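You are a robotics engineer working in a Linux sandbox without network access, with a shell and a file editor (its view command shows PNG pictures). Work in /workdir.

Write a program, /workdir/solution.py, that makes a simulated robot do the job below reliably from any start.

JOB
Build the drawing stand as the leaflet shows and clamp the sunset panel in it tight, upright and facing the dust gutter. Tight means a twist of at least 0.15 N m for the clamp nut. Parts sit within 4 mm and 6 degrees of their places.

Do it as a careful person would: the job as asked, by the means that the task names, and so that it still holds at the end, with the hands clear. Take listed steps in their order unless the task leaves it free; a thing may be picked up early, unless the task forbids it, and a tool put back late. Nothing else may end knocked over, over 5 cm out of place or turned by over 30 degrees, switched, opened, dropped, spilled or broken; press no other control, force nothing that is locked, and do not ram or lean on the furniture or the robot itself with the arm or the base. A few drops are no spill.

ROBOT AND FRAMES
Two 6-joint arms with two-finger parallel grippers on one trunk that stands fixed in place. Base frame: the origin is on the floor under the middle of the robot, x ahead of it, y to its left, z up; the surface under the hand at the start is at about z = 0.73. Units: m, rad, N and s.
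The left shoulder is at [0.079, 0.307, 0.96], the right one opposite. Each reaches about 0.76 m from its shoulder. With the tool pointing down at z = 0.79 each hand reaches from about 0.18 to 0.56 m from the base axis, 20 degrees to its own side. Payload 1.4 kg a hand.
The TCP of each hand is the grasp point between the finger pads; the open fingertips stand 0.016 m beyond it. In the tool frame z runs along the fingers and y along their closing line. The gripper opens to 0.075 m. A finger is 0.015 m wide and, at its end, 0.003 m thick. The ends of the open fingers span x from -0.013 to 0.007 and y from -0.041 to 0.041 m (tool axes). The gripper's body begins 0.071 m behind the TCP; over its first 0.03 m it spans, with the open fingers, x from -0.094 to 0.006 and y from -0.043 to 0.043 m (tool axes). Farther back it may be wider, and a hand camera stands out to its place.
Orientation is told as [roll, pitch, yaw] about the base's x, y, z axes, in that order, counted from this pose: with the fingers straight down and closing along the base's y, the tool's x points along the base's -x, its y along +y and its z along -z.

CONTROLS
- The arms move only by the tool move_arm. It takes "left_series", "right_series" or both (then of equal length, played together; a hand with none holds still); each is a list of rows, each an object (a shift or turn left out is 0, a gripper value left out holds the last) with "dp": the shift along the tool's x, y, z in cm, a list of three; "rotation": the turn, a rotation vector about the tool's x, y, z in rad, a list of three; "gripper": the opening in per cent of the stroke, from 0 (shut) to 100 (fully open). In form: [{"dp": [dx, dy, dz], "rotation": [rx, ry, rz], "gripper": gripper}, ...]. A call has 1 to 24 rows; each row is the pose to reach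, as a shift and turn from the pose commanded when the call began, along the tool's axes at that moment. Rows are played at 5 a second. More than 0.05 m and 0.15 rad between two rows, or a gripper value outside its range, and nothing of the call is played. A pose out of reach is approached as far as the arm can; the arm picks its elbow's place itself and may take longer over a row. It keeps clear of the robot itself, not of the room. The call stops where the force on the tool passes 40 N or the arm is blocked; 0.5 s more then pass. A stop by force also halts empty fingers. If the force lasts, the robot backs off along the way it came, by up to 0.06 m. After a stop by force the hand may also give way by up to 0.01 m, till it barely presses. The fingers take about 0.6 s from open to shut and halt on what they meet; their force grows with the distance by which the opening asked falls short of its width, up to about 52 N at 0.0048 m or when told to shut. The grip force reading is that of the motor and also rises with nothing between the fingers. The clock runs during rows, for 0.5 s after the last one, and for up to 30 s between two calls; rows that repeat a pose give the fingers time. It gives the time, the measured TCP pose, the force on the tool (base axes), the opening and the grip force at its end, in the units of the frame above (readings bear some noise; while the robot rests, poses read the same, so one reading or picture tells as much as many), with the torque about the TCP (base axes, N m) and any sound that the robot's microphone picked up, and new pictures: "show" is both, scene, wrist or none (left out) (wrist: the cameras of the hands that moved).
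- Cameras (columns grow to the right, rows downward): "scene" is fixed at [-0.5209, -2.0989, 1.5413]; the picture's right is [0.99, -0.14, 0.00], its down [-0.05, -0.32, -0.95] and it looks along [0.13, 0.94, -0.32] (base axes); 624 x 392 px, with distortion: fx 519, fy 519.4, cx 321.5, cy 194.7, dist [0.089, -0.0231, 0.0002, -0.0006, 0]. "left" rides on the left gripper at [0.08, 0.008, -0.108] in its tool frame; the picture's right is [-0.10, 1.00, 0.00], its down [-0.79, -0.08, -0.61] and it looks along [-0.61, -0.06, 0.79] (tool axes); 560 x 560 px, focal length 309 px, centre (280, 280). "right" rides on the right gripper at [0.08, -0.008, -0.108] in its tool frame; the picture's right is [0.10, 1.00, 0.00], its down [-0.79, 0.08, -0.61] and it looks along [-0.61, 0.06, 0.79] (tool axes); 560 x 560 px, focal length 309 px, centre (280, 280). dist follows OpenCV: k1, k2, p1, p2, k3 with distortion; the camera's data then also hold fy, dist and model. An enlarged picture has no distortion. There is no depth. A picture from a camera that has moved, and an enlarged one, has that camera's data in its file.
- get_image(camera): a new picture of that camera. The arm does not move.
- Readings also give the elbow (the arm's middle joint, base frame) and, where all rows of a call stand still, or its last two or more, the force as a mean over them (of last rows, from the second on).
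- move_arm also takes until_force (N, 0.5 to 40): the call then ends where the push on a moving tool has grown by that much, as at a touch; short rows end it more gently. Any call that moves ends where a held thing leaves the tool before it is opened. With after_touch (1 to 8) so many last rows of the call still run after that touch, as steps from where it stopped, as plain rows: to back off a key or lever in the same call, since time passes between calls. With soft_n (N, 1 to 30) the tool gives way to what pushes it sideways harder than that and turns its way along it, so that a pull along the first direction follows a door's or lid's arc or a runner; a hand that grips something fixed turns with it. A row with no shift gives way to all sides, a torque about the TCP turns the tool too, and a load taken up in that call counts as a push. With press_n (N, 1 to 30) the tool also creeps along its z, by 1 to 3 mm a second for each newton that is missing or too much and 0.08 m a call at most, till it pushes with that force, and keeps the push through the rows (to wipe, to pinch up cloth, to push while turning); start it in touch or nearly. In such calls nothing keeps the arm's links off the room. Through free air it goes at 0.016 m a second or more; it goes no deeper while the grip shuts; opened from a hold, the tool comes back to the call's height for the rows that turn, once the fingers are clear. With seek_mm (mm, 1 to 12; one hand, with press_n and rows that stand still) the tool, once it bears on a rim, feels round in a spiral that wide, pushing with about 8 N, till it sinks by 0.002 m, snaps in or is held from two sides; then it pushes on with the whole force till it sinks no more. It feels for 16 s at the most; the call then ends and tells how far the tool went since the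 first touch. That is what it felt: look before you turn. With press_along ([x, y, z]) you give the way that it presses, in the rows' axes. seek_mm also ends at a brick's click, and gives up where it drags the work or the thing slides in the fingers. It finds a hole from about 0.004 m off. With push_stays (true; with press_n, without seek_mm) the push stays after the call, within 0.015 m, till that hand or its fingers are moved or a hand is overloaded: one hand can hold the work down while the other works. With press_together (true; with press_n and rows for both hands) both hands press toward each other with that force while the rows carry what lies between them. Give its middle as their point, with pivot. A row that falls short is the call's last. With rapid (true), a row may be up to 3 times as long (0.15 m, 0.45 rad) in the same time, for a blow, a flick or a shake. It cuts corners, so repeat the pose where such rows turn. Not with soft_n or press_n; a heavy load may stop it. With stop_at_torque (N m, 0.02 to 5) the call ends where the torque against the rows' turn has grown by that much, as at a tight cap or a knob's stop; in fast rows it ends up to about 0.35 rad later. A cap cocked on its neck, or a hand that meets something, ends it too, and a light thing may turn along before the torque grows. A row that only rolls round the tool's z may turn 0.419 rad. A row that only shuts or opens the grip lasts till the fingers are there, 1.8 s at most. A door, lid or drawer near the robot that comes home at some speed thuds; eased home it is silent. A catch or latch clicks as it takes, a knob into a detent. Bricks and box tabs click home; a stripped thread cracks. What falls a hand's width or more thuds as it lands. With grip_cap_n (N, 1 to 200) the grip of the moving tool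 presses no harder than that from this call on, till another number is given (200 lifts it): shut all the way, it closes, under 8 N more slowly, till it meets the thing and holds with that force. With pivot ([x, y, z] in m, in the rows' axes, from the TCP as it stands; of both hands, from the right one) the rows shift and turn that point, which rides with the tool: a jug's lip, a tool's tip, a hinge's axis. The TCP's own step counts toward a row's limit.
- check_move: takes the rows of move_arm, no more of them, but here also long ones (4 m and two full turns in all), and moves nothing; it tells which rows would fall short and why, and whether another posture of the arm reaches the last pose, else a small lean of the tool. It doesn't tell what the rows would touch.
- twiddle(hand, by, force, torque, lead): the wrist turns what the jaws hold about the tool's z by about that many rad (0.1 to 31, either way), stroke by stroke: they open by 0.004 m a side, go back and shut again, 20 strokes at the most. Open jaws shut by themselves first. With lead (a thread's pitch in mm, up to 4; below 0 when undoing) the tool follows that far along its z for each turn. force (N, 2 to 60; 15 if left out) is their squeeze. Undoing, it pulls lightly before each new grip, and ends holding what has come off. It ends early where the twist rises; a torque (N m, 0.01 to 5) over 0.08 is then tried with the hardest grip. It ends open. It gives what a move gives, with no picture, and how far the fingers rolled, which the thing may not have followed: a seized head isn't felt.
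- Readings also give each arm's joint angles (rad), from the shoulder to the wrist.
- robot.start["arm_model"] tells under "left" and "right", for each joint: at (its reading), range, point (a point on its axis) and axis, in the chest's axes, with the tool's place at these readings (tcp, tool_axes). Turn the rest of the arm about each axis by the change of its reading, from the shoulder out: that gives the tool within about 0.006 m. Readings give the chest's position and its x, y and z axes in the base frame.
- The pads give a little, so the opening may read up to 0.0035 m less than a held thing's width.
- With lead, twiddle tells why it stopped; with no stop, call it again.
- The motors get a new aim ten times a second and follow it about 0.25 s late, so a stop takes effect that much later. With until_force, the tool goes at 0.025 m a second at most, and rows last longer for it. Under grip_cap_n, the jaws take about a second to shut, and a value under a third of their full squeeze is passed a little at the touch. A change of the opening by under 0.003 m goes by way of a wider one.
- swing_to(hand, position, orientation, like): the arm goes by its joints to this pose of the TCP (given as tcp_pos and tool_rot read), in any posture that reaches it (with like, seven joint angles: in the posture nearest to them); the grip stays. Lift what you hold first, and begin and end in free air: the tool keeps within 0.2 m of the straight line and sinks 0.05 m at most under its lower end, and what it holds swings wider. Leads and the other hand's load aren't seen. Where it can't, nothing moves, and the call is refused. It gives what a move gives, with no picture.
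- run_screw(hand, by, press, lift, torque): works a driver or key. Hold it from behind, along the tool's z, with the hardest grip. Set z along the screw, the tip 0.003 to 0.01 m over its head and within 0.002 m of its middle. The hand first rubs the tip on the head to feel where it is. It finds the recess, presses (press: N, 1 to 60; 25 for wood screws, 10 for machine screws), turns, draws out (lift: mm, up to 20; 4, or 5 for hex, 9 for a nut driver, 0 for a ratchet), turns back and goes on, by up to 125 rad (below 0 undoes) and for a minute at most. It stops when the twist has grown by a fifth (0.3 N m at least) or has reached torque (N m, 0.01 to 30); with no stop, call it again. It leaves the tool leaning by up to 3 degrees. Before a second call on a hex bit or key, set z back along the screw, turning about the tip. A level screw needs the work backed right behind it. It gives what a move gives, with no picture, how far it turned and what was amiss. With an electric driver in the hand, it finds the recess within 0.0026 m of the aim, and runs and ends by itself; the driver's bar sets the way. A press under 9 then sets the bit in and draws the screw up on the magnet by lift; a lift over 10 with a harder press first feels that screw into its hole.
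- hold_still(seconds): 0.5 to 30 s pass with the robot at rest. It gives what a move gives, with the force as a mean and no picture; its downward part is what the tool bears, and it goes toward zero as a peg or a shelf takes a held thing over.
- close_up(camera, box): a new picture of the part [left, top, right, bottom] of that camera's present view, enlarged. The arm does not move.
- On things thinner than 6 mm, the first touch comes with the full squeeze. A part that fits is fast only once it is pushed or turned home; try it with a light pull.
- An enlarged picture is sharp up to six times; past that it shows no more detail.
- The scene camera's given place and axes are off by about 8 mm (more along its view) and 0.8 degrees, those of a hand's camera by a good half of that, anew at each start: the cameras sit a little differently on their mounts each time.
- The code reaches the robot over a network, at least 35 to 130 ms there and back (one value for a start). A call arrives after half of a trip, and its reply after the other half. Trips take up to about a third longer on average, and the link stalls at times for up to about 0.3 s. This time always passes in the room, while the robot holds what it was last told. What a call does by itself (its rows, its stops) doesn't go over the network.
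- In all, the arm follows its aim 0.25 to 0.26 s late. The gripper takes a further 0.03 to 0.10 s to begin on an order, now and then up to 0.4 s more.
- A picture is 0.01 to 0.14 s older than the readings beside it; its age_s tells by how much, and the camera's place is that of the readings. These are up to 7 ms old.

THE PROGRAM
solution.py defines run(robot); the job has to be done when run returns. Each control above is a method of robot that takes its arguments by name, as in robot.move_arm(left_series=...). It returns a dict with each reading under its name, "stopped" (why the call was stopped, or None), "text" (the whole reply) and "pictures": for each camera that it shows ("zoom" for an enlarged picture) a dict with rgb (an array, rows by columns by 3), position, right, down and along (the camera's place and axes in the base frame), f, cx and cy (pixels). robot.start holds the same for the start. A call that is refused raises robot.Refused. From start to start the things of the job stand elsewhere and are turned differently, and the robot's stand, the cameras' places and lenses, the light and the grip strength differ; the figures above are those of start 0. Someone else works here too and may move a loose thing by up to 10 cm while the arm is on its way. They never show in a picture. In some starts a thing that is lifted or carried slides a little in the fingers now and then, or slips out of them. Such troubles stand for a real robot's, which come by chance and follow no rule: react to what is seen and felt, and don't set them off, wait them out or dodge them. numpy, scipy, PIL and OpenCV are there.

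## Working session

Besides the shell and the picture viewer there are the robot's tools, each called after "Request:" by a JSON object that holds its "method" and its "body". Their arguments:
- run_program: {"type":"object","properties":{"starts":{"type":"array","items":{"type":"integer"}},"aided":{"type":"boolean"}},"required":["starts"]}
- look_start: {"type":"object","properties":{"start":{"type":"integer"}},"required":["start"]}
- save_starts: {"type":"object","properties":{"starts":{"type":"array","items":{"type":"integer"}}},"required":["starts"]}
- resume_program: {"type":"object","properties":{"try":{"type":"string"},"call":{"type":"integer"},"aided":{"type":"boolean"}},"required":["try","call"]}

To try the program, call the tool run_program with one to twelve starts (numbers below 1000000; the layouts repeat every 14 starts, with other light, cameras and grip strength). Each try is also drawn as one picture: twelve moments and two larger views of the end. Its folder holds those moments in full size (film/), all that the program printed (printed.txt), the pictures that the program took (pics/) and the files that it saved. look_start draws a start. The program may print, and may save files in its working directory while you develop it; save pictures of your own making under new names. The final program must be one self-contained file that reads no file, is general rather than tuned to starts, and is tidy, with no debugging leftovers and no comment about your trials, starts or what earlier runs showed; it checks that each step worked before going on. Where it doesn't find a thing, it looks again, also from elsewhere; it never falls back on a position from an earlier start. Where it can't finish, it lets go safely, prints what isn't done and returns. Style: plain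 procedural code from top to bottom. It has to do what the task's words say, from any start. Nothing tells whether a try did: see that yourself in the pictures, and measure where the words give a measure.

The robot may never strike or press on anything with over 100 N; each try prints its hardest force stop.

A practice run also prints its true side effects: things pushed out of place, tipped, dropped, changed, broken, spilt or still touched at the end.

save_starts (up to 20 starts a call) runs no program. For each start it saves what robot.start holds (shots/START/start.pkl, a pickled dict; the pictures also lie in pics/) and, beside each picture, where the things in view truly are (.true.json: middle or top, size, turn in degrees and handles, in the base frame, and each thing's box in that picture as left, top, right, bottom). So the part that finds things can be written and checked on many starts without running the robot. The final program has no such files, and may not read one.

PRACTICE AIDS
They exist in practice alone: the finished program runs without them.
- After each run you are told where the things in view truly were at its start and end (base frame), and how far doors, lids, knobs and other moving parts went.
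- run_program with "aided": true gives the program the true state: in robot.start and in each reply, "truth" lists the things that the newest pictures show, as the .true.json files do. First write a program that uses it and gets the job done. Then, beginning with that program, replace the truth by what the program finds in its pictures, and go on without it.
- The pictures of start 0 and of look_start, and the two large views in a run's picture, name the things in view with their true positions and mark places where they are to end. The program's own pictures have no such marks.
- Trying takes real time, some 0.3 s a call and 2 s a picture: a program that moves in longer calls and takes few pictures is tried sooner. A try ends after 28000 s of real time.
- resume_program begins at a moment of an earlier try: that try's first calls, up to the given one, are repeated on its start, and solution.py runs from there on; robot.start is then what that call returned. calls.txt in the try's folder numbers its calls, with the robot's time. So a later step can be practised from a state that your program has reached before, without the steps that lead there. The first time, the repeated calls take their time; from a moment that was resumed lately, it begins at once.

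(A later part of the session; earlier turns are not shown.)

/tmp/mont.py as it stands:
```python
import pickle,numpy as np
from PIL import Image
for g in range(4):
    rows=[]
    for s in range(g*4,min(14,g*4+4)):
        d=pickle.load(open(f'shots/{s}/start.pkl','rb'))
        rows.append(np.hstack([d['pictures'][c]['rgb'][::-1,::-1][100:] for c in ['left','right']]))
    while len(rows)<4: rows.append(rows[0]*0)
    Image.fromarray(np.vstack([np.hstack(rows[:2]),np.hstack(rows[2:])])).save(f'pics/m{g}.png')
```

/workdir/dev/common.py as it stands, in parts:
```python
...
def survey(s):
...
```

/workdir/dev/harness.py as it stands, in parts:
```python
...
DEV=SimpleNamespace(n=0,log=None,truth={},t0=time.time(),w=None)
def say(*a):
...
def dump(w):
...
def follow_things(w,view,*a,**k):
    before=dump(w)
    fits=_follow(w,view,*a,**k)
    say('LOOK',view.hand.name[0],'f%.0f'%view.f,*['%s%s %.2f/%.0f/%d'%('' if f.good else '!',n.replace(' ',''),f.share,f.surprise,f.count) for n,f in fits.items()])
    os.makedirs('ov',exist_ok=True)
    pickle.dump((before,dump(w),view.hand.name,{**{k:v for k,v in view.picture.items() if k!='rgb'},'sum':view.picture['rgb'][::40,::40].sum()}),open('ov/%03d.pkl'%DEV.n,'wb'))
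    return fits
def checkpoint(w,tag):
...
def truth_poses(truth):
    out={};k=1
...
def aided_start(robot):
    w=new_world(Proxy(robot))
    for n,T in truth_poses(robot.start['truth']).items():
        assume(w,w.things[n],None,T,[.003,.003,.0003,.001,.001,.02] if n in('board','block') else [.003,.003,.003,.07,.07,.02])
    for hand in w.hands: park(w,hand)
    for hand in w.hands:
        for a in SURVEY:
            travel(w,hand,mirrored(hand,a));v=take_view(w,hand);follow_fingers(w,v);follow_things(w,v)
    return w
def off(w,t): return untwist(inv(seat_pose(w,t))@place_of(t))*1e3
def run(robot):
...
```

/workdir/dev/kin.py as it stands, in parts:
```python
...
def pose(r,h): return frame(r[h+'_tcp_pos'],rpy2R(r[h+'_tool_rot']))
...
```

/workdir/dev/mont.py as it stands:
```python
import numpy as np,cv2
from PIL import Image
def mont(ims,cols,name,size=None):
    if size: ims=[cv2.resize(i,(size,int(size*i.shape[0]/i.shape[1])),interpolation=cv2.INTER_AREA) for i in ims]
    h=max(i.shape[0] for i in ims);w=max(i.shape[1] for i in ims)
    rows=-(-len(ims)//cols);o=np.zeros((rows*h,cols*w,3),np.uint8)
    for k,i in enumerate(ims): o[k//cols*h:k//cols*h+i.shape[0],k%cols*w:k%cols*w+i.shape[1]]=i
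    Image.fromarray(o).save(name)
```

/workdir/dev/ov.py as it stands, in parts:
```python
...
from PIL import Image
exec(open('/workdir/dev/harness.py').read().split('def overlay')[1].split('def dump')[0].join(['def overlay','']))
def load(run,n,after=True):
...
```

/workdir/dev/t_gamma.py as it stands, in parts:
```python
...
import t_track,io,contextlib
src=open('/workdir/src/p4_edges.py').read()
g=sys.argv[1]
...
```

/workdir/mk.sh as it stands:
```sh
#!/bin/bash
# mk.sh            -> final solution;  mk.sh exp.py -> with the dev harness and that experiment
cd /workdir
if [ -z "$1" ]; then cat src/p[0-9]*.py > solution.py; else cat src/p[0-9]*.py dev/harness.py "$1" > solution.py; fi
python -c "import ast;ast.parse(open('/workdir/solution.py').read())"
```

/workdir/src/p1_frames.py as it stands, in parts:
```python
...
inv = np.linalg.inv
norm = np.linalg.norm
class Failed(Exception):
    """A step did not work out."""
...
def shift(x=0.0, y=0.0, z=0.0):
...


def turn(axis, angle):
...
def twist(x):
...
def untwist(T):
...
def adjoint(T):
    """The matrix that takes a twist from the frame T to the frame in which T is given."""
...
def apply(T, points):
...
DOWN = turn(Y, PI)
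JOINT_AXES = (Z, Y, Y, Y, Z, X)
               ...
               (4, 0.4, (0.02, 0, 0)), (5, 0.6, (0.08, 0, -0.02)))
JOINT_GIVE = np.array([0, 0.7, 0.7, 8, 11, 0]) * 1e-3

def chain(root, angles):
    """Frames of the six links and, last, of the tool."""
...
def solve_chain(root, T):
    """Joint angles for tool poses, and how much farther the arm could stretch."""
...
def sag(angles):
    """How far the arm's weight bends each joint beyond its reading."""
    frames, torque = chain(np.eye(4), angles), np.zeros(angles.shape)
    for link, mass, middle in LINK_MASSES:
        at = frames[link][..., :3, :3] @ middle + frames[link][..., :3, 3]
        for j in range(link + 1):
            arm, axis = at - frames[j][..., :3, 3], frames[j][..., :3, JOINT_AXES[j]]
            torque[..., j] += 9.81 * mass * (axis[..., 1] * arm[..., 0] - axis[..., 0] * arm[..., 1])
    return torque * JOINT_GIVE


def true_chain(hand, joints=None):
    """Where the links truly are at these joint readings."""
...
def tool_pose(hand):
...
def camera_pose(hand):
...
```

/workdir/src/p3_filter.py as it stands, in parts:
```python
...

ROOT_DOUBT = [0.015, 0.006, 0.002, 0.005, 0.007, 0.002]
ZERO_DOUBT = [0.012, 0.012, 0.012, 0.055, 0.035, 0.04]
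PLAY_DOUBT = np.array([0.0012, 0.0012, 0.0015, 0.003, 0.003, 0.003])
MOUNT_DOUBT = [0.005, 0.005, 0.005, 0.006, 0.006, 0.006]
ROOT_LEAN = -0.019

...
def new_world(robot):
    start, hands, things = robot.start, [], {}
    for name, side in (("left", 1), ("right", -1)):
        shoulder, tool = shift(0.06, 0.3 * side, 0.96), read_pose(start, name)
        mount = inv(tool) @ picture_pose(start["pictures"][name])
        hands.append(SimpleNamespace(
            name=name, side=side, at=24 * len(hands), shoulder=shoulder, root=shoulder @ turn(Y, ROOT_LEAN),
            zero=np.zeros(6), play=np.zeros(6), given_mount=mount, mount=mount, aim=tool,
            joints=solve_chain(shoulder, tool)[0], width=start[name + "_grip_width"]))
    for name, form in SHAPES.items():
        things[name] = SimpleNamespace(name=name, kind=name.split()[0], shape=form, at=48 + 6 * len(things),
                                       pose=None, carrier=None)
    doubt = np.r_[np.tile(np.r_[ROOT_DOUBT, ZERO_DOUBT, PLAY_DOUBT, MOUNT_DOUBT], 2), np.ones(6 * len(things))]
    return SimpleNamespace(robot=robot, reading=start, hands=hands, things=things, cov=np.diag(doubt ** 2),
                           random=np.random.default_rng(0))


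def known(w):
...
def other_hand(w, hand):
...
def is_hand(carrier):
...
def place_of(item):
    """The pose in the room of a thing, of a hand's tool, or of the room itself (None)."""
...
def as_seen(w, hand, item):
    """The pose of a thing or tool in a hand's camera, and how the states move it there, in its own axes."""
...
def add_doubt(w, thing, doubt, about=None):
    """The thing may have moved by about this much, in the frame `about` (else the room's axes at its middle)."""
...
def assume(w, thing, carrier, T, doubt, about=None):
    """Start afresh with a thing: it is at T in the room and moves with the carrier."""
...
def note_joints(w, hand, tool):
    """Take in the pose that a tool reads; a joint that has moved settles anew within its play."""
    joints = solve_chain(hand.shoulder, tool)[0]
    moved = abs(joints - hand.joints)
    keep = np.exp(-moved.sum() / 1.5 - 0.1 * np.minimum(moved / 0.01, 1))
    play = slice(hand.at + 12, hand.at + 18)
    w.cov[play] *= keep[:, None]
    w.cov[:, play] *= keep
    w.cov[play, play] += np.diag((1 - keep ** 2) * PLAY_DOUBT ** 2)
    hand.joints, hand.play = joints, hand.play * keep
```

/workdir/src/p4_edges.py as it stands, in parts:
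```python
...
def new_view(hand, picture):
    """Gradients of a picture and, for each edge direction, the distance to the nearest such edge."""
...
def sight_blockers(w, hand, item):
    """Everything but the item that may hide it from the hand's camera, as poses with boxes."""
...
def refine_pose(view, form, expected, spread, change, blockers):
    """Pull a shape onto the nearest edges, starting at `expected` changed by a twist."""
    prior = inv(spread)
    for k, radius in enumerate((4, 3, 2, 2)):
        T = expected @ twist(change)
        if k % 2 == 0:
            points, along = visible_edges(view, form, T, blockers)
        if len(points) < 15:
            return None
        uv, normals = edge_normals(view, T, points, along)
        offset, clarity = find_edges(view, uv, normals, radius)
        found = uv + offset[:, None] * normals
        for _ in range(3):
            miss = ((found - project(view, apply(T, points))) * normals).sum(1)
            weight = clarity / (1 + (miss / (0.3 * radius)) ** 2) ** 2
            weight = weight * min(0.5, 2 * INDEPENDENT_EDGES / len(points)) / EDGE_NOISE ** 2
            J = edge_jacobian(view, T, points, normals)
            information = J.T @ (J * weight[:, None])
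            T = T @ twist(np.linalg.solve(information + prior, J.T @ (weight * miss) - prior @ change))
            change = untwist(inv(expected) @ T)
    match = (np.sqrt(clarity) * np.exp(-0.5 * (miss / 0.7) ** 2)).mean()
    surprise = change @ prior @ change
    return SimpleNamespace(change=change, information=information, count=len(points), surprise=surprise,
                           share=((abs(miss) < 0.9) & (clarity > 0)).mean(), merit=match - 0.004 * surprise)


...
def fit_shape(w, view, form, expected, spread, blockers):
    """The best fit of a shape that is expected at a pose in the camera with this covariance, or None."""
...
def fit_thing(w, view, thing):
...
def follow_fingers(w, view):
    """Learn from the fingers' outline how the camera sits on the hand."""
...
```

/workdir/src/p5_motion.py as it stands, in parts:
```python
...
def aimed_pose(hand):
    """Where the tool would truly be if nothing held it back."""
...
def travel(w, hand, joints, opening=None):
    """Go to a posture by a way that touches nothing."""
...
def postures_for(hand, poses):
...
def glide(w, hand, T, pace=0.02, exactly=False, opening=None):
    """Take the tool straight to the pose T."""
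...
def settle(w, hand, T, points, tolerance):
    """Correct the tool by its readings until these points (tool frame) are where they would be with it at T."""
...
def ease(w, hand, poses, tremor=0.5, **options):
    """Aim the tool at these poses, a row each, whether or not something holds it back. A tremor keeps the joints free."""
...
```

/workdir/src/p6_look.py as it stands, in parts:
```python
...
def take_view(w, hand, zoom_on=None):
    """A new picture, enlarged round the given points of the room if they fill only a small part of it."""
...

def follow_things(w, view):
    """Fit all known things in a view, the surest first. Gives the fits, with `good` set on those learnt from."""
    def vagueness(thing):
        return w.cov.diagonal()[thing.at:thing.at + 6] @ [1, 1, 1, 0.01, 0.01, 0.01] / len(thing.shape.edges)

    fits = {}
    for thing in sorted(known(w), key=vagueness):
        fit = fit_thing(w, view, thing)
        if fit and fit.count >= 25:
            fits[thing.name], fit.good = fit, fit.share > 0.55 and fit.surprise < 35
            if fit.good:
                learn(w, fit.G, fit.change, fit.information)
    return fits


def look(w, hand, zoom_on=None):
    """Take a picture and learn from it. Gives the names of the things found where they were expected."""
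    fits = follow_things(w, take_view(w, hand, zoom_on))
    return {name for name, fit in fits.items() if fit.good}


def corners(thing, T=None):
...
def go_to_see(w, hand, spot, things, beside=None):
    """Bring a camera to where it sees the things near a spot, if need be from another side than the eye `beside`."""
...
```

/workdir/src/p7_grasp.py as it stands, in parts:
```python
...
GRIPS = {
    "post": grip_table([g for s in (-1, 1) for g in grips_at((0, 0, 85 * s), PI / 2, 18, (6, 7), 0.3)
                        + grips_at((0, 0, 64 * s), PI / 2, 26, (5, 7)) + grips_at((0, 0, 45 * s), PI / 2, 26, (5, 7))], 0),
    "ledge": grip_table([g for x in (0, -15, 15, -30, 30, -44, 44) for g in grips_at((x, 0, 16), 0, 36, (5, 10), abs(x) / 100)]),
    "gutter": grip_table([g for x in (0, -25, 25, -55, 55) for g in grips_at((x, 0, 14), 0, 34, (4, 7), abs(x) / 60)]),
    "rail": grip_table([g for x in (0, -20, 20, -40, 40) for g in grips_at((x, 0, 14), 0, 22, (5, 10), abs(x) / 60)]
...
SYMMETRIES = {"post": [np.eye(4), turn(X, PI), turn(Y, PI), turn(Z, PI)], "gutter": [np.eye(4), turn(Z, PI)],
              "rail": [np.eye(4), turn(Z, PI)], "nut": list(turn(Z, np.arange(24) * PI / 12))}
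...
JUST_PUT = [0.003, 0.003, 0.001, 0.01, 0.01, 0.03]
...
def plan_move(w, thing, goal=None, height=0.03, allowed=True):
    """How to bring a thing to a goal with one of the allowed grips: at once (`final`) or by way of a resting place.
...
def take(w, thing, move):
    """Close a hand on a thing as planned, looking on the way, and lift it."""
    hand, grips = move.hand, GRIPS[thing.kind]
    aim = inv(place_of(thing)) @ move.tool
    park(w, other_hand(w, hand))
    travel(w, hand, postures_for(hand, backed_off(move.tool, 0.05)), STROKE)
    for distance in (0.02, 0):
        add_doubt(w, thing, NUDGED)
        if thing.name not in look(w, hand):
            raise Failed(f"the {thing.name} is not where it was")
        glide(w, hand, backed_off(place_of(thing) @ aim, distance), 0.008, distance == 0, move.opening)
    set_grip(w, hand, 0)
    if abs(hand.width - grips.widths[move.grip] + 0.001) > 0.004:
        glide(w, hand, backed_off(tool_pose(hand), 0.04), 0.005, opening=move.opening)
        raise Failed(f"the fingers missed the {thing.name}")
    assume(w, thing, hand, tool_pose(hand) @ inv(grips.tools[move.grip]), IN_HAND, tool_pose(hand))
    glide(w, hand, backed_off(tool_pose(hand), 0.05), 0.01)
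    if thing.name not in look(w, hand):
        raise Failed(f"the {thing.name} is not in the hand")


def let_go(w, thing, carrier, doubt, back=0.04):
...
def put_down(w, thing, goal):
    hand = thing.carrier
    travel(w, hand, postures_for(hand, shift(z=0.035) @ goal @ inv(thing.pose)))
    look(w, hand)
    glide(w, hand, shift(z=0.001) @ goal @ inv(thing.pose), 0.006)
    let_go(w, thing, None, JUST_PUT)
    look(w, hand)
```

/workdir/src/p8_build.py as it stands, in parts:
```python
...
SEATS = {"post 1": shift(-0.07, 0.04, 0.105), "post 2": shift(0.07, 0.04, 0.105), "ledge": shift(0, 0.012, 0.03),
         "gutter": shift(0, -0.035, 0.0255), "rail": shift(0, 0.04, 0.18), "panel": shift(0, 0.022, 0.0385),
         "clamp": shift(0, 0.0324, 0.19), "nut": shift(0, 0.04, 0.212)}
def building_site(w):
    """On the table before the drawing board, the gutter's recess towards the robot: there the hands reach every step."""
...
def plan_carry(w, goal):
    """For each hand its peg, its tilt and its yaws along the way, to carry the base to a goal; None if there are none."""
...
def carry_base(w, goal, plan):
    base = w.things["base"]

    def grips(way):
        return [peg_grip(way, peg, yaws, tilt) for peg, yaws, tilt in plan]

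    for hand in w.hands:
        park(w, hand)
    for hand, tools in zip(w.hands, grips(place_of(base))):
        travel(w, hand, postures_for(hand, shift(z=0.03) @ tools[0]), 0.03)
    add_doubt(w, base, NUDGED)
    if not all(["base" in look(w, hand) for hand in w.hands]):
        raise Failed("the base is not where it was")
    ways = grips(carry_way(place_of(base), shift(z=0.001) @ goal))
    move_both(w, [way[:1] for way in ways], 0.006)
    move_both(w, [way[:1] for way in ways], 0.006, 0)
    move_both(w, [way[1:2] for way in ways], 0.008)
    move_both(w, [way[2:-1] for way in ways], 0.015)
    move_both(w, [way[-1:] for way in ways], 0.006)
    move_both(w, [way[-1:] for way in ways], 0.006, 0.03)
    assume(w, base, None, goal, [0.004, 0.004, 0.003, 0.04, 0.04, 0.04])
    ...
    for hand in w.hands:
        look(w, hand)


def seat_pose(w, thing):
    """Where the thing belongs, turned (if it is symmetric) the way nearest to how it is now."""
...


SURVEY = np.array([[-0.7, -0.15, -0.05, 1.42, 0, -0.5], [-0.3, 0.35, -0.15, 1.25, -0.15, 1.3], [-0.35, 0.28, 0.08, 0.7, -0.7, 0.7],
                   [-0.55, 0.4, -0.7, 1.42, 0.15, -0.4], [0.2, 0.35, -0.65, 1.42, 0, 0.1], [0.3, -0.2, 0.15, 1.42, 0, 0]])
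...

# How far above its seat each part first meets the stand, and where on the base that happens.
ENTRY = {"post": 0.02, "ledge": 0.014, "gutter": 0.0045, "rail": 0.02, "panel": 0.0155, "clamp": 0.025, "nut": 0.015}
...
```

```bash
cd /workdir/dev && cat > c1.py <<'E'
from common import *
for s in (0,4,9):
    out=[]
    for h,j,d,p,b in pickle.load(open('/workdir/runs/017_start%d/cal.pkl'%s,'rb')):
        w=SimpleNamespace(**pickle.loads(b));hand=w.hands[h=='right'];v=new_view(hand,p);res={}
        for n in('base','post 1','post 2','ledge','rail','panel'):
            t=w.things[n];E,G=as_seen(w,hand,t);S=G@w.cov@G.T*4+np.diag([.002]*3+[.01]*3)**2
            f=fit_shape(w,v,t.shape,E,S,sight_blockers(w,hand,t))
            if f and f.share>.7 and f.count>60: res[n]=(E@twist(f.change),f.information,f.share,f.count)
        out.append((h,j,d,res))
    pickle.dump((w,out),open('/workdir/tmp/cal%d.pkl'%s,'wb'));print(s,len(out),sum('base' in o[3] for o in out))
E
OMP_NUM_THREADS=1 python c1.py
cat > c2.py <<'E'
from common import *
from scipy.optimize import least_squares
np.set_printoptions(precision=1,suppress=True,linewidth=220)
G0=JOINT_GIVE.copy()
def torque(J):
    JOINT_GIVE[:]=1;t=sag(J);JOINT_GIVE[:]=G0;return t
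def fit(s,terms,verbose=True,play=.002):
    w,out=pickle.load(open('/workdir/tmp/cal%d.pkl'%s,'rb'));R=[]
    for hand in w.hands:
        o=[x for x in out if x[0]==hand.name and 'base' in x[3]]
        J=np.array([x[1] for x in o]);D=np.array([x[2] for x in o]);T=np.array([x[3]['base'][0] for x in o]);I=np.array([x[3]['base'][1] for x in o])
        tq=torque(J+hand.zero);B=place_of(w.things['base'])
        feats={'sag':tq,'lash':np.tanh(tq/.05),'dir':np.sign(D),'lin':J,'sin':np.sin(J),'cos':np.cos(J),'sin2':np.sin(2*J),'cos2':np.cos(2*J)}
        W=[]
        for k in range(len(J)):
            ax=np.array([adjoint(F)[:,3+a] for F,a in zip(true_chain(hand,J[k]),JOINT_AXES)]).T;A=adjoint(inv(B))@ax
            W.append(inv(np.linalg.cholesky(inv(I[k])+play**2*A@A.T)))
        W=np.array(W)
        def ang(x): return J+x[6:12]+(0 if 'sag' in terms else tq*G0)+sum(feats[t]*x[18+6*i:24+6*i] for i,t in enumerate(terms))
        def err(x): return untwist(inv(B)@chain(hand.shoulder@twist(x[:6]),ang(x))[6]@hand.given_mount@twist(x[12:18])@T)
        def res(x): return np.r_[(W@err(x)[...,None]).ravel(),x[:6]/[.02,.02,.02,.03,.03,.002],x[6:12]/.05,(x[12:18]-untwist(inv(hand.given_mount)@hand.mount))/[.002,.002,.002,.005,.005,.005],x[18:]/.02]
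        r=least_squares(res,np.zeros(18+6*len(terms)),loss='soft_l1');x=r.x
        e=err(x)*1e3
        print(s,hand.name[0],terms,'rms',e.std(0),'root',x[:6]*1e3,'zero',x[6:12]*1e3,'dmount',(x[12:18]-untwist(inv(hand.given_mount)@hand.mount))*1e3)
        for i,t in enumerate(terms): print('      ',t,x[18+6*i:24+6*i]*1e3)
        tr=solve_chain(hand.shoulder@twist(x[:6]),B@inv(T)@inv(hand.given_mount@twist(x[12:18])))[0]
        R.append((J,tq,D,tr-J-x[6:12],tr-ang(x)))
    return R
if __name__=='__main__':
  for terms in ([],['sag'],['sag','lash'],['sag','lash','dir'],['sag','lash','dir','sin','cos']):
    for s in(0,4,9): fit(s,terms,play=.001)
E
OMP_NUM_THREADS=1 python c2.py
```

```text
0 114 114
4 114 114
9 114 114
0 l [] rms [1.  0.6 0.4 1.7 2.1 2.6] root [ -7.8  -0.8   5.5   1.  -12.1   0. ] zero [  0.6   8.9   2.8 -41.2   2.7  20.2] dmount [ 0.  -0.3 -0.9  3.5 -0.9 -0.5]
0 r [] rms [0.7 1.2 0.4 1.8 2.  2.6] root [-1.4 -1.9  5.2 -4.4 -4.1  0. ] zero [  3.    0.5  -1.7 -11.9  -1.5  14.6] dmount [ 0.3 -0.4 -0.1  0.5  0.6  0.3]
4 l [] rms [0.7 1.  0.5 2.7 2.4 2.8] root [ 8.2  1.   2.4 -0.5 -8.9 -0. ] zero [ -9.    6.1   2.7  26.2  19.8 -30.6] dmount [ 0.3 -0.2 -1.4  3.7  1.5  0.5]
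4 r [] rms [1.2 0.6 0.6 2.3 2.  3.5] root [-1.6  2.3  4.1  2.   0.7  0. ] zero [ 10.7   0.2  -5.7  -0.2 -40.5  17.5] dmount [ 0.2 -0.1 -0.1  0.8  0.4  0.4]
9 l [] rms [0.8 0.9 0.4 2.5 1.8 2.6] root [-9.1  0.2  6.9  2.7 -3.5 -0. ] zero [ -4.2   3.1  -1.5 -51.6  -2.   37.7] dmount [-0.4 -0.1 -0.7  1.8 -1.7 -0.5]
9 r [] rms [0.8 1.  0.5 2.2 1.5 2.3] root [12.  -2.9  6.3 -5.9 -4.3  0. ] zero [ 1.4  3.6  6.7 31.1  0.7 35.4] dmount [ 0.4 -0.8 -0.1  1.8  1.2  0.9]
0 l ['sag'] rms [1.  0.6 0.4 1.7 2.1 2.6] root [ -7.7  -0.9   5.    1.7 -11.7   0. ] zero [  0.6   5.4   7.4 -39.8   2.4  20. ] dmount [-0.  -0.2 -0.9  3.5 -0.8 -0.4]
       sag [-0.   0.9 -0.3  8.6 10.   0.5]
0 r ['sag'] rms [0.7 1.1 0.4 1.8 2.  2.6] root [-1.2 -1.6  4.9 -3.9 -4.6  0. ] zero [  2.9  -1.4  -0.  -11.2  -1.5  14.5] dmount [ 0.3 -0.2 -0.2  0.9  0.6  0.4]
       sag [-0.   0.9  0.6  7.1 12.  -1.2]
4 l ['sag'] rms [0.7 1.  0.5 2.7 2.3 2.8] root [ 8.1  1.2  2.5 -0.5 -9.4 -0. ] zero [ -9.1   7.1   4.1  26.3  19.6 -30.7] dmount [ 0.3 -0.4 -1.2  3.6  1.5  0.5]
       sag [-0.   0.6  0.3  9.3 11.7  5.6]
4 r ['sag'] rms [1.2 0.5 0.6 2.2 2.  3.5] root [-1.3  2.7  3.8  3.7 -1.6  0. ] zero [ 10.2  -1.9  -3.6   0.2 -40.1  17.3] dmount [ 0.2 -0.1 -0.1  0.9  0.7  0.5]
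       sag [-0.   1.   0.6  8.8 16.9  1.9]
9 l ['sag'] rms [0.8 0.9 0.4 2.6 1.8 2.5] root [-9.1  0.3  6.9  3.2 -2.7 -0. ] zero [ -4.3   3.1  -0.2 -51.5  -1.9  37.5] dmount [-0.5 -0.1 -0.7  1.7 -1.7 -0.4]
       sag [-0.   0.7  0.4  7.2  8.8  6.7]
9 r ['sag'] rms [0.9 0.9 0.4 1.9 1.7 2.2] root [12.3 -2.5  5.6 -3.8 -6.4  0. ] zero [ 1.2  1.1 10.9 32.9  0.6 35.3] dmount [ 0.4 -0.7 -0.2  2.1  1.2  0.9]
       sag [ 0.   1.   0.2  6.2 14.7  6.9]
0 l ['sag', 'lash'] rms [0.9 0.6 0.4 1.6 2.2 2.5] root [ -7.7  -0.7   5.2   1.7 -11.4   0. ] zero [  0.2   5.3   6.9 -39.9   2.6  19.8] dmount [-0.  -0.3 -0.8  3.4 -0.7 -0.3]
       sag [  0.    0.8  -0.5   6.7   3.7 -11.3]
       lash [0.  0.8 1.1 1.2 2.2 1. ]
0 r ['sag', 'lash'] rms [0.6 1.1 0.4 1.5 2.  2.6] root [-1.2 -1.6  4.9 -3.3 -5.1  0. ] zero [  2.8  -0.    0.4 -12.1  -1.8  14.3] dmount [ 0.2 -0.2 -0.3  0.9  0.4  0.3]
       sag [-0.   0.8  0.5  4.8  4.1 -3.6]
       lash [-0.  -0.   0.1  2.6  2.4  0.2]
4 l ['sag', 'lash'] rms [0.6 1.  0.5 2.6 2.4 2.8] root [ 8.1  1.2  2.5 -0.7 -9.5 -0. ] zero [ -9.    6.5   3.8  26.6  19.8 -30.6] dmount [ 0.3 -0.4 -1.2  3.4  1.7  0.6]
       sag [-0.   0.6  0.2  6.7  4.7 -1.1]
       lash [0.  1.  0.6 1.7 2.  0.6]
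4 r ['sag', 'lash'] rms [1.1 0.5 0.6 2.3 2.1 3.4] root [-1.3  2.6  4.   3.7 -1.3  0. ] zero [ 10.6  -0.7  -2.8  -0.5 -40.6  17.5] dmount [ 0.2 -0.1 -0.   0.8  0.7  0.6]
       sag [0.  0.9 0.5 7.3 9.2 3.2]
       lash [ 0.  -0.1 -0.5  0.9  2.4 -0.1]
9 l ['sag', 'lash'] rms [0.7 0.9 0.4 2.4 1.8 2.5] root [-9.2  0.3  7.2  3.3 -2.4 -0. ] zero [ -4.3   3.2   0.6 -51.8  -1.8  37.5] dmount [-0.5 -0.2 -0.7  1.5 -1.8 -0.5]
       sag [0.  0.6 0.2 4.5 1.4 4.6]
       lash [-0.   0.5  0.1  1.9  2.4  0.3]
9 r ['sag', 'lash'] rms [0.9 0.9 0.4 1.8 1.7 2.2] root [12.3 -2.6  5.6 -3.4 -7.   0. ] zero [ 1.5  2.1 10.2 32.9  0.6 35.6] dmount [ 0.4 -0.7 -0.2  2.2  1.2  0.9]
       sag [ 0.   0.9 -0.1  4.6 10.6  3.3]
       lash [-0.   0.3  1.6  1.   1.5  0.3]
0 l ['sag', 'lash', 'dir'] rms [0.4 0.4 0.3 1.7 1.9 1.3] root [ -7.8  -0.7   5.2   0.5 -13.2   0. ] zero [  0.8   7.8   5.4 -39.7   2.6  20.2] dmount [-0.  -0.3 -0.8  3.5 -0.8 -0.3]
       sag [ 0.   0.8 -0.2  6.   7.6 -5.1]
       lash [0.  1.2 0.9 1.3 2.  0.3]
       dir [2.3 0.5 0.3 0.5 0.5 0.4]
0 r ['sag', 'lash', 'dir'] rms [0.5 0.4 0.2 1.5 1.8 1.2] root [-1.2 -1.4  4.5 -2.3 -4.9  0. ] zero [  3.1  -0.8   0.5 -11.3  -1.7  13.8] dmount [ 0.2 -0.1 -0.2  1.   0.2  0.1]
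       sag [ 0.   0.9  0.5  4.8  7.2 -6.3]
       lash [-0.  -0.1  0.1  2.5  1.6  0.3]
       dir [ 2.5  0.7  0.3 -0.2  0.3  0.6]
4 l ['sag', 'lash', 'dir'] rms [0.5 0.4 0.3 2.6 2.1 1.5] root [ 7.8  1.3  2.5 -0.9 -9.4 -0. ] zero [ -9.1   7.6   1.6  26.3  20.1 -30.6] dmount [ 0.4 -0.3 -1.1  3.   1.7  0.5]
       sag [ 0.   0.6  0.6  6.2  2.8 -3.7]
       lash [0.  1.2 0.3 1.7 2.5 0.1]
       dir [2.4 1.1 0.  0.  0.7 0.5]
4 r ['sag', 'lash', 'dir'] rms [0.6 0.4 0.4 2.  1.8 2.2] root [-1.4  2.7  4.2  2.6 -1.6  0. ] zero [  9.9  -1.7  -1.   -1.  -40.   17.3] dmount [ 0.1 -0.1  0.   1.2  0.9  0.8]
       sag [-0.   0.9  0.3  6.9  9.9  1.7]
       lash [ 0.  -0.3 -0.2  1.1  1.6 -0.3]
       dir [2.5 1.4 0.3 0.8 0.9 0.5]
9 l ['sag', 'lash', 'dir'] rms [0.4 0.4 0.3 2.2 1.5 1.6] root [-9.4  0.2  6.9  2.5 -3.9 -0. ] zero [ -3.1   3.6   0.5 -51.   -2.2  38.2] dmount [-0.5 -0.1 -0.5  1.7 -1.8 -0.5]
       sag [0.  0.7 0.2 4.2 7.6 4.8]
       lash [0.  0.6 0.1 2.  1.2 0.1]
       dir [2.4 0.6 0.3 0.2 0.6 0.4]
9 r ['sag', 'lash', 'dir'] rms [0.4 0.3 0.3 1.5 1.5 0.9] root [12.1 -2.7  5.8 -3.9 -5.5  0. ] zero [ 1.8  2.3  8.2 32.5  0.2 35.4] dmount [ 0.5 -0.8 -0.1  1.8  1.4  1. ]
       sag [-0.   0.9  0.4  4.8  9.9  0.9]
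       lash [0.  0.4 1.3 0.9 1.2 0. ]
       dir [ 2.4  0.9 -0.1 -0.1  0.5  0.7]
0 l ['sag', 'lash', 'dir', 'sin', 'cos'] rms [0.3 0.3 0.3 1.4 1.8 1.1] root [ -8.   -0.4   5.2   1.  -13.   -0. ] zero [ -1.8   7.9   5.9 -44.2   1.4  19.7] dmount [-0.1 -0.6 -0.4  3.4 -0.6 -0.2]
       sag [ 0.   1.1 -1.1  9.3  2.7 -0.2]
       lash [-0.   1.2  0.9  0.5  1.5 -0.3]
       dir [2.4 0.6 0.3 0.3 0.5 0.4]
       sin [-0.2 -2.2  1.9  4.7 -3.6 -0.6]
       cos [ 2.9 -2.6  1.8  3.7  1.1  0.3]
0 r ['sag', 'lash', 'dir', 'sin', 'cos'] rms [0.4 0.4 0.2 1.5 1.7 1.2] root [-1.4 -1.7  4.7 -2.4 -5.   0. ] zero [  2.2   1.2  -1.9 -10.2  -0.2  14.4] dmount [ 0.2 -0.2 -0.1  1.   0.2  0.1]
       sag [-0.   1.2 -0.1  6.3  6.1 -8.2]
       lash [-0.   0.2 -0.3  2.2  1.5  0.3]
       dir [ 2.5  0.7  0.2 -0.2  0.3  0.6]
       sin [ 0.1 -3.1  3.1  1.7 -1.2 -0. ]
       cos [ 1.6 -3.1  3.5 -2.6 -1.8 -0.4]
4 l ['sag', 'lash', 'dir', 'sin', 'cos'] rms [0.5 0.5 0.3 2.6 2.  1.4] root [ 7.6  1.6  2.6 -0.4 -9.1 -0. ] zero [-10.4   7.8   1.2  25.8  19.7 -30.2] dmount [ 0.5 -0.5 -1.   3.   1.8  0.5]
       sag [-0.   1.1 -0.3  7.3  3.2 -2.2]
       lash [ 0.   1.2  0.2  1.4  2.5 -0.5]
       dir [ 2.3  1.1  0.  -0.1  0.7  0.6]
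       sin [-1.5 -4.4  3.   2.3  0.2 -0.7]
       cos [ 0.7 -2.8  2.1 -0.9  0.3 -0.6]
4 r ['sag', 'lash', 'dir', 'sin', 'cos'] rms [0.5 0.4 0.4 1.9 1.7 1.6] root [-1.4  2.6  4.2  2.2 -1.2  0. ] zero [ 11.1  -7.6  -0.2   0.9 -40.3  17.5] dmount [ 0.2 -0.5  0.5  1.1  0.9  0.8]
       sag [-0.   2.1 -0.5  8.3  2.8  4.9]
       lash [ 0.  -1.2 -0.   0.7  0.9 -0.9]
       dir [2.4 1.3 0.3 0.7 0.8 0.5]
       sin [ 0.8 -7.4  2.7  0.1 -4.6 -1. ]
       cos [-2.7 -1.8  2.6 -1.2  0.7 -0.7]
9 l ['sag', 'lash', 'dir', 'sin', 'cos'] rms [0.4 0.4 0.3 2.3 1.6 1.5] root [-9.4  0.2  6.5  2.2 -4.1 -0. ] zero [ -4.5   0.6   2.9 -51.8  -1.6  37.9] dmount [-0.5  0.  -0.5  1.7 -1.9 -0.5]
       sag [ 0.   1.6 -0.9  6.8  7.6  3.7]
       lash [-0.   0.1  0.5  1.3  1.3  0.2]
       dir [2.4 0.6 0.3 0.3 0.6 0.3]
       sin [-1.  -7.6  0.4  1.8 -0.1  0.3]
       cos [ 1.2 -1.5  1.7  1.2 -0.7  0.8]
9 r ['sag', 'lash', 'dir', 'sin', 'cos'] rms [0.4 0.3 0.2 1.5 1.3 0.9] root [11.8 -3.   6.2 -3.5 -5.8  0. ] zero [ 3.2  2.7  6.3 32.9 -0.9 35.2] dmount [ 0.5 -0.9  0.2  1.5  1.2  0.9]
       sag [-0.   1.3  0.3  5.3  3.3 -0.6]
       lash [0.  0.4 1.  1.1 1.3 0.3]
       dir [ 2.4  0.9 -0.  -0.1  0.5  0.7]
       sin [-1.2 -2.8  2.6  1.9 -3.5  0.3]
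       cos [-0.9 -0.8 -0.7 -0.8  1.5  0.2]
```

```bash
cd /workdir && python - <<'E'
s=open('src/p1_frames.py').read()
s=s.replace("JOINT_GIVE = np.array([0, 0.7, 0.7, 8, 11, 0]) * 1e-3","JOINT_GIVE = np.array([0, 0.8, 0.4, 5.5, 7, 0]) * 1e-3\nJOINT_SLACK = np.array([0, 0.6, 0.6, 1.6, 1.7, 0]) * 1e-3")
s=s.replace("return torque * JOINT_GIVE","return torque * JOINT_GIVE + np.tanh(torque / 0.05) * JOINT_SLACK")
open('src/p1_frames.py','w').write(s)
s=open('src/p3_filter.py').read()
s=s.replace("ROOT_DOUBT = [0.015, 0.006, 0.002, 0.005, 0.007, 0.002]","ROOT_DOUBT = [0.015, 0.006, 0.003, 0.005, 0.007, 0.002]")
s=s.replace("PLAY_DOUBT = np.array([0.0012, 0.0012, 0.0015, 0.003, 0.003, 0.003])","PLAY_DOUBT = np.array([0.0026, 0.0016, 0.0016, 0.003, 0.003, 0.003])\nPLAY_RENEWAL = np.array([1.5, 0.2, 0.1, 0.05, 0.05, 0.05])")
s=s.replace("ROOT_LEAN = -0.019","ROOT_OFFSET = shift(z=0.005) @ turn(Y, -0.006)")
s=s.replace("root=shoulder @ turn(Y, ROOT_LEAN)","root=shoulder @ ROOT_OFFSET")
s=s.replace("keep = np.exp(-moved.sum() / 1.5 - 0.1 * np.minimum(moved / 0.01, 1))","keep = np.exp(-moved / 1.5 - PLAY_RENEWAL * min(moved / 0.02, 1))")
s=s.replace("moved = abs(joints - hand.joints)\n","moved = abs(joints - hand.joints).sum()\n")
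open('src/p3_filter.py','w').write(s)
s=open('dev/harness.py').read()
s=s.replace("v=take_view(w,hand);follow_fingers(w,v);follow_things(w,v)","v=take_view(w,hand)\n            if a[0]==SURVEY[0,0]: follow_fingers(w,v)\n            follow_things(w,v)")
open('dev/harness.py','w').write(s)
E
cat > dev/c3.py <<'E'
from ov import *
np.set_printoptions(precision=1,suppress=True,linewidth=220)
for s in (0,4,9):
    start,_=survey(s);w=new_world(SimpleNamespace(start=start));tp=truth_poses(start['truth'])
    for n,T in tp.items(): assume(w,w.things[n],None,T,[.003,.003,.0003,.001,.001,.02] if n in('board','block') else [.003,.003,.003,.07,.07,.02])
    for k,f in enumerate(sorted(glob.glob('/workdir/runs/017_start%d/ov/*.pkl'%s))[:12]):
        w0,v=load('017_start%d'%s,int(f[-7:-4]))
        for h,h0 in zip(w.hands,w0.hands): note_joints(w,h,chain(h.shoulder,h0.joints)[6])
        v.hand=w.hands[v.hand.name=='right']
        if k%6==0: follow_fingers(w,v)
        follow_things(w,v)
    _,out=pickle.load(open('/workdir/tmp/cal%d.pkl'%s,'rb'))
    for hand in w.hands:
        E=[];M=[]
        for h,j,d,res in out:
            if h!=hand.name: continue
            note_joints(w,hand,chain(hand.shoulder,j)[6]);T,G=as_seen(w,hand,w.things['base']);e=untwist(inv(T)@res['base'][0]);E.append(e);M.append(e@inv(G@w.cov@G.T+inv(res['base'][1]))@e)
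        print(s,hand.name,np.sqrt((np.array(E)**2).mean(0))*1e3,np.mean(M).round(1),np.max(M).round(1),untwist(inv(hand.shoulder)@hand.root)*1e3,hand.zero*1e3)
E
cd dev; OMP_NUM_THREADS=1 python c3.py
```

```text
0 left [1.9 1.1 0.6 2.2 4.5 3.7] 2.4 7.1 [-7.6  0.4  6.2  3.8 -9.1  0. ] [  0.2   4.4   2.4 -38.    2.4  17.3]
0 right [1.1 1.3 0.7 1.6 3.4 2.7] 2.5 5.9 [-0.2 -0.1  5.2 -3.3 -3.3  0. ] [  1.4  -7.9   5.7 -10.3  -2.7  15.2]
4 left [1.4 2.3 1.1 3.9 4.4 3.2] 5.3 15.6 [  8.3   1.5   1.2   2.7 -12.   -0.1] [ -2.5   1.6   5.2  27.7  15.8 -25.6]
4 right [1.1 1.3 1.1 2.6 3.  3.7] 4.8 12.5 [-2.8  0.2  3.7  1.7 -5.8  0.3] [ 12.1  10.3  -9.5  -3.1 -39.3  21.5]
9 left [1.1 1.2 0.5 2.5 3.  4. ] 2.3 6.5 [-11.9  -1.    4.5   4.   -6.4  -0. ] [  0.2   0.2  -3.8 -47.6  -1.1  36.4]
9 right [1.1 1.5 1.5 3.4 3.9 2.9] 5.1 13.6 [ 9.6 -1.8  5.5 -0.8 -2.5 -0.1] [-2.8  2.8  9.6 27.  -0.2 29.1]
```

```bash
cd /workdir && python - <<'E'
s=open('src/p8_build.py').read()
i=s.index("def seat_pose");j=s.index("SURVEY =");k=s.index("# How far above its seat")
survey=s[j:k]
open('src/p8_build.py','w').write(s[:i])
s=open('src/p6_look.py').read()
s=s.replace('''def follow_things(w, view):
    """Fit all known things in a view, the surest first. Gives the fits, with `good` set on those learnt from."""
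''','''def loosen(w, thing, scale=1.0):
    """Allow for the thing having slid in the fingers, or having been pushed where it stands."""
    if is_hand(thing.carrier):
        add_doubt(w, thing, scale * np.array([0.006, 0.0015, 0.006, 0.03, 0.15, 0.03]), tool_pose(thing.carrier))
    else:
        add_doubt(w, thing, scale * np.array([0.01, 0.01, 0.002, 0.02, 0.02, 0.08]))


def follow_things(w, view, wanted=()):
    """Fit all known things in a view, the surest first. Gives the fits, with `good` set on those learnt from.

    A wanted thing that does not fit well is searched for farther from where it should be.
    """
''')
s=s.replace('''        if fit and fit.count >= 25:
            fits[thing.name], fit.good''','''        if fit and fit.count >= 25:
            if thing.name in wanted and (fit.share < 0.65 or fit.support < 0.35 or fit.surprise > 15):
                cov = w.cov.copy()
                loosen(w, thing)
                wider = fit_thing(w, view, thing)
                if wider and wider.share > 0.55 and wider.merit > fit.merit + 0.03:
                    fit = wider
                else:
                    w.cov = cov
            fits[thing.name], fit.good''')
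s=s.replace('''def look(w, hand, zoom_on=None):
    """Take a picture and learn from it. Gives the names of the things found where they were expected."""
    fits = follow_things(w, take_view(w, hand, zoom_on))
    return {name for name, fit in fits.items() if fit.good}
''','''def look(w, hand, *wanted, zoom_on=None):
    """Take a picture and learn from it. Tells whether it showed all the wanted things."""
    names = {thing.name for thing in wanted}
    fits = follow_things(w, take_view(w, hand, zoom_on), names)
    return names <= {name for name, fit in fits.items() if fit.good}
''')
open('src/p6_look.py','w').write(s+survey)
s=open('src/p4_edges.py').read()
s=s.replace('''    surprise = change @ prior @ change
    return SimpleNamespace(change=change, information=information, count=len(points), surprise=surprise,
                           share=((abs(miss) < 0.9) & (clarity > 0)).mean(), merit=match - 0.004 * surprise)
''','''    surprise, met = change @ prior @ change, (abs(miss) < 0.9) & (clarity > 0)
    crossing = abs(along) < 0.7
    return SimpleNamespace(change=change, information=information, count=len(points), surprise=surprise, share=met.mean(),
                           support=((met @ (1 * crossing) + 2) / (crossing.sum(0) + 3)).min(), merit=match - 0.004 * surprise)
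''')
open('src/p4_edges.py','w').write(s)
s=open('src/p7_grasp.py').read()
s=s.replace("if thing.name not in look(w, hand):","if not look(w, hand, thing):").replace("""    look(w, hand)
    glide(w, hand, shift(z=0.001)""","""    look(w, hand, thing)
    glide(w, hand, shift(z=0.001)""").replace("""JUST_PUT)
    look(w, hand)""","""JUST_PUT)
    look(w, hand, thing)""")
open('src/p7_grasp.py','w').write(s)
s=open('src/p8_build.py').read()
s=s.replace('["base" in look(w, hand) for','[look(w, hand, base) for')
open('src/p8_build.py','w').write(s)
s=open('dev/harness.py').read()
s=s.replace("'%s%s %.2f/%.0f/%d'%('' if f.good else '!',n.replace(' ',''),f.share,f.surprise,f.count)","'%s%s %d,%d/%.0f/%d'%('' if f.good else '!',n.replace(' ',''),100*f.share,100*f.support,f.surprise,f.count)")
open('dev/harness.py','w').write(s)
E
cat > src/p9_fit.py <<'E'
# ---------------------------------------------------------------- fitting the parts

# How far above its seat each part first meets the stand, and how far off it may be at that moment.
ENTRY = {"post": 0.02, "ledge": 0.014, "gutter": 0.0045, "rail": 0.02, "panel": 0.0155, "clamp": 0.025, "nut": 0.015}
LEEWAY = {"post": 0.001, "ledge": 0.001, "gutter": 0.0007, "rail": 0.001, "panel": 0.001, "clamp": 0.0007, "nut": 0.0007}


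def seat_of(w, thing):
    """Where the thing belongs in the base's frame, turned (if it is symmetric) the way nearest to how it is now."""
    seats = SEATS[thing.name] @ SYMMETRIES.get(thing.kind, [np.eye(4)])
    return seats[norm(untwist(inv(place_of(thing)) @ place_of(w.things["base"]) @ seats)[:, 3:], axis=1).argmin()]


def meeting_points(thing, seat):
    """Points, in the thing's frame, where it meets the stand."""
    if thing.kind in ("clamp", "nut"):
        return apply(inv(seat), SEATS["nut"][:3, 3] + 0.008 * np.array([[1, 0, 0], [-1, 0, 0]]))
    return corners(thing, np.eye(4))[np.argsort(corners(thing, seat)[:, 2])[:4]]


def seat_miss(w, thing, seat):
    """How far these points are from their places, in the base's axes."""
    points = meeting_points(thing, seat)
    return apply(inv(place_of(w.things["base"])) @ place_of(thing), points) - apply(seat, points)


def above_seat(w, thing, seat, height, front=0.0):
    """The tool pose that holds the thing this high above its seat."""
    return place_of(w.things["base"]) @ shift(0, -front, height) @ seat @ inv(thing.pose)


def joint_spot(w, thing):
    seat = SEATS[thing.name]
    return apply(place_of(w.things["base"]) @ seat, meeting_points(thing, seat)).mean(0) + [0, 0, ENTRY[thing.kind]]


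def look_from_both(w, hand, thing):
    """Look at the thing and the stand with the hand that fits it and, enlarged, with the other one."""
    base, around = w.things["base"], joint_spot(w, thing) + 0.06 * np.r_[np.eye(3), -np.eye(3)]
    look(w, hand, thing, base)
    return look(w, other_hand(w, hand), thing, base, zoom_on=np.r_[corners(thing), around])


def bring_over_seat(w, thing, seat):
    hand, entry = thing.carrier, ENTRY[thing.kind]
    front = 0.04 if thing.kind in ("ledge", "panel") else 0
    travel(w, hand, postures_for(hand, above_seat(w, thing, seat, entry + 0.018, front)))
    loosen(w, thing, 0.3)
    if not look(w, hand, thing):
        raise Failed(f"the {thing.name} is no longer held as it was")
    glide(w, hand, above_seat(w, thing, seat, entry + 0.008), 0.008, True)
    stand = [t for t in known(w) if t.kind == "base" or t.carrier is w.things["base"]]
    go_to_see(w, other_hand(w, hand), joint_spot(w, thing), [thing, stand[0]], camera_pose(hand)[:3, 3])
    look_from_both(w, hand, thing)


def lower(w, hand, depth):
    ease(w, hand, shift(z=-np.linspace(0, depth, 9)[1:]) @ aimed_pose(hand))


def enter_seat(w, thing, seat):
    hand, entry = thing.carrier, ENTRY[thing.kind]
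    for attempt in range(10):
        points = apply(thing.pose, meeting_points(thing, seat))
        settle(w, hand, above_seat(w, thing, seat, entry + 0.0025), points, 0.7 * LEEWAY[thing.kind])
        look_from_both(w, hand, thing)
        say('miss', seat_miss(w, thing, seat).ravel() * 1e3)
        if abs(seat_miss(w, thing, seat)[:, :2]).max() > LEEWAY[thing.kind] * (1 + 0.15 * attempt):
            continue
        lower(w, hand, 0.009)
        say('lowered', seat_miss(w, thing, seat).ravel() * 1e3)
        if seat_miss(w, thing, seat)[:, 2].max() < entry - 0.003:
            return
        look_from_both(w, hand, thing)
        say('stuck', seat_miss(w, thing, seat).ravel() * 1e3)
        lower(w, hand, -0.009)
    raise Failed(f"the {thing.name} does not enter its seat")


def fit_part(w, thing, seat):
    hand = thing.carrier
    bring_over_seat(w, thing, seat)
    enter_seat(w, thing, seat)
    lower(w, hand, seat_miss(w, thing, seat)[:, 2].max() + 0.002)
    say('home', seat_miss(w, thing, seat).ravel() * 1e3)
    let_go(w, thing, w.things["base"], JUST_PUT)
    look_from_both(w, hand, thing)


E
sed -i 's/def off(w,t): return untwist(inv(seat_pose(w,t))@place_of(t))\*1e3/def off(w,t): return untwist(inv(place_of(w.things["base"])@seat_of(w,t))@place_of(t))*1e3/' dev/harness.py
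cat > dev/e1.py <<'E'
def do(w,n):
    t=w.things[n];base=w.things['base'];g=GRIPS[t.kind]
    for k in range(3):
        m=plan_move(w,t,place_of(base)@SEATS[n],ENTRY[t.kind]+.018,allowed=(g.tools[:,2,2]<-.999) if n=='nut' else g.widths>.01);seat=inv(place_of(base))@m.goal
        try: take(w,t,m)
        except Failed as e:
            say(e);T=truth_poses(list(DEV.truth.values())+[]);raise
        say('in hand',untwist(t.pose@g.tools[m.grip])*1e3,untwist(g.tools[m.grip]@DOWN)*1e3,m.cost,m.final)
        if m.final: break
        put_down(w,t,m.goal)
    checkpoint(w,'took'+n)
    fit_part(w,t,seat);say('RESULT',n,off(w,t));checkpoint(w,n)
def experiment(robot):
    w=aided_start(robot);checkpoint(w,'survey')
    site=building_site(w);carry_base(w,site,plan_carry(w,site));checkpoint(w,'base')
    for n in ['post 1','post 2','ledge','gutter','rail']: do(w,n)
E
./mk.sh dev/e1.py
```

```text
(no output)
```

Request:
{"method": "run_program", "body": {"starts": [0,4], "aided": true}}

```text
start 0: the program ran to its end; ended at 286 s after 165 calls; force stops 0; side effects: te ledge is still touched; picture: runs/018_start0/film.png
truly, at the start (base frame, m): stand base middle [0.411, 0.019, 0.759], turned -160.0 degrees; stand post middle [0.467, -0.275, 0.748], turned -180.0 degrees; stand post middle [0.523, -0.275, 0.748], turned -180.0 degrees; head rail middle [0.579, -0.275, 0.762], turned -90.0 degrees; grooved ledge middle [0.409, 0.205, 0.749], turned -175.0 degrees; dust gutter middle [0.545, 0.235, 0.749], turned -90.0 degrees; sunset panel middle [0.659, -0.225, 0.829], turned -90.0 degrees; panel clamp middle [0.672, 0.112, 0.75], turned 14.0 degrees; clamp nut middle [0.592, -0.465, 0.737], turned 171.0 degrees; press nut middle [0.485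, 0.4, 0.737], turned -90.0 degrees; press nut middle [0.485, 0.47, 0.737], turned -90.0 degrees; rammer middle [0.552, 0.435, 0.756], turned -90.0 degrees; rammer middle [0.552, 0.383, 0.756], turned -90.0 degrees; rammer middle [0.552, 0.487, 0.756], turned -90.0 degrees; rammer holder middle [0.575, 0.435, 0.74], turned -90.0 degrees; rammer middle [0.598, 0.409, 0.756], turned -90.0 degrees
truly, at the end (base frame, m): stand base middle [0.328, -0.102, 0.752], turned -88.0 degrees; stand post middle [0.366, -0.031, 0.835], turned -88.0 degrees; stand post middle [0.37, -0.17, 0.835], turned -88.0 degrees; head rail middle [0.579, -0.275, 0.762], turned -90.0 degrees; grooved ledge middle [0.318, 0.173, 0.788], turned -120.0 degrees; dust gutter middle [0.545, 0.235, 0.749], turned -90.0 degrees; sunset panel middle [0.659, -0.225, 0.829], turned -90.0 degrees; panel clamp middle [0.672, 0.112, 0.75], turned 14.0 degrees; clamp nut middle [0.592, -0.465, 0.737], turned 171.0 degrees; press nut middle [0.485, 0.4, 0.737], turned -90.0 degrees; short moulding middle [0.395, 0.145, 0.428], turned 0.0 degrees; short moulding middle [0.395, 0.09, 0.428], turned 0.0 degrees; rammer middle [0.598, 0.409, 0.756], turned -90.0 degrees; rammer holder middle [0.575, 0.435, 0.74], turned -90.0 degrees; little hill study middle [0.343, 0.324, 0.428], turned -90.0 degrees; long moulding middle [0.5, 0.201, 0.428], turned 0.0 degrees
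~~~~~~~~~~~^^^^^^^^^^^^^^^^
  File "solution.py", line 1294, in bring_over_seat
    travel(w, hand, postures_for(hand, above_seat(w, thing, seat, entry + 0.018, front)))
    ~~~~~~^^^^^^^^^^^^^^^^^^^^^^^^^^^^^^^^^^^^^^^^^^^^^^^^^^^^^^^^^^^^^^^^^^^^^^^^^^^^^^^
  File "solution.py", line 792, in travel
    go_through(w, hand, free_route(w, hand, joints)[1:], 0.03 if held_by(w, hand) else 0.043)
                        ~~~~~~~~~~^^^^^^^^^^^^^^^^^
  File "solution.py", line 725, in free_route
    raise Failed(f"the {hand.name} arm has no free way")
<run_path>.Failed: the right arm has no free way

start 4: the program ran to its end; ended at 305 s after 197 calls; force stops 0; side effects: te post1 is still touched; picture: runs/018_start4/film.png
truly, at the start (base frame, m): stand base middle [0.354, 0.014, 0.76], turned -39.0 degrees; stand post middle [0.417, -0.238, 0.748], turned -178.0 degrees; stand post middle [0.473, -0.236, 0.748], turned -178.0 degrees; head rail middle [0.645, -0.397, 0.759], turned -38.0 degrees; grooved ledge middle [0.352, 0.265, 0.75], turned -50.0 degrees; dust gutter middle [0.474, 0.275, 0.749], turned -88.0 degrees; sunset panel middle [0.607, -0.18, 0.829], turned -88.0 degrees; panel clamp middle [0.552, 0.324, 0.75], turned 161.0 degrees; clamp nut middle [0.621, -0.024, 0.746], turned -118.0 degrees; slotted block middle [0.605, -0.18, 0.753], turned -88.0 degrees; drawing board middle [0.621, 0.021, 0.734], turned -88.0 degrees; drawing stand leaflet middle [0.75, 0.146, 0.872], turned -88.0 degrees
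truly, at the end (base frame, m): stand base middle [0.312, -0.101, 0.752], turned -88.0 degrees; stand post middle [0.35, -0.029, 0.835], turned -87.0 degrees; stand post middle [0.354, -0.165, 0.857], turned 93.0 degrees; head rail middle [0.645, -0.397, 0.759], turned -38.0 degrees; grooved ledge middle [0.352, 0.265, 0.75], turned -50.0 degrees; dust gutter middle [0.474, 0.275, 0.749], turned -88.0 degrees; sunset panel middle [0.607, -0.18, 0.829], turned -88.0 degrees; panel clamp middle [0.552, 0.324, 0.75], turned 161.0 degrees; clamp nut middle [0.621, -0.024, 0.746], turned -118.0 degrees; drawing board middle [0.621, 0.021, 0.734], turned -88.0 degrees; slotted block middle [0.605, -0.18, 0.753], turned -88.0 degrees; drawing stand leaflet middle [0.75, 0.146, 0.872], turned -88.0 degrees; jumbo pastel middle [0.4, 0.03, 0.43], turned -94.0 degrees; jumbo pastel middle [0.4, -0.052, 0.43], turned -93.0 degrees; jumbo pastel middle [0.4, 0.112, 0.43], turned -90.0 degrees
       ~~~~~~~~~~^^^^^^^
  File "solution.py", line 1427, in experiment
    for n in ['post 1','post 2','ledge','gutter','rail']: do(w,n)
                                                          ~~^^^^^
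  File "solution.py", line 1423, in do
    fit_part(w,t,seat);say('RESULT',n,off(w,t));checkpoint(w,n)
    ~~~~~~~~^^^^^^^^^^
  File "solution.py", line 1330, in fit_part
    enter_seat(w, thing, seat)
    ~~~~~~~~~~^^^^^^^^^^^^^^^^
  File "solution.py", line 1324, in enter_seat
    raise Failed(f"the {thing.name} does not enter its seat")
<run_path>.Failed: the post 2 does not enter its seat
```

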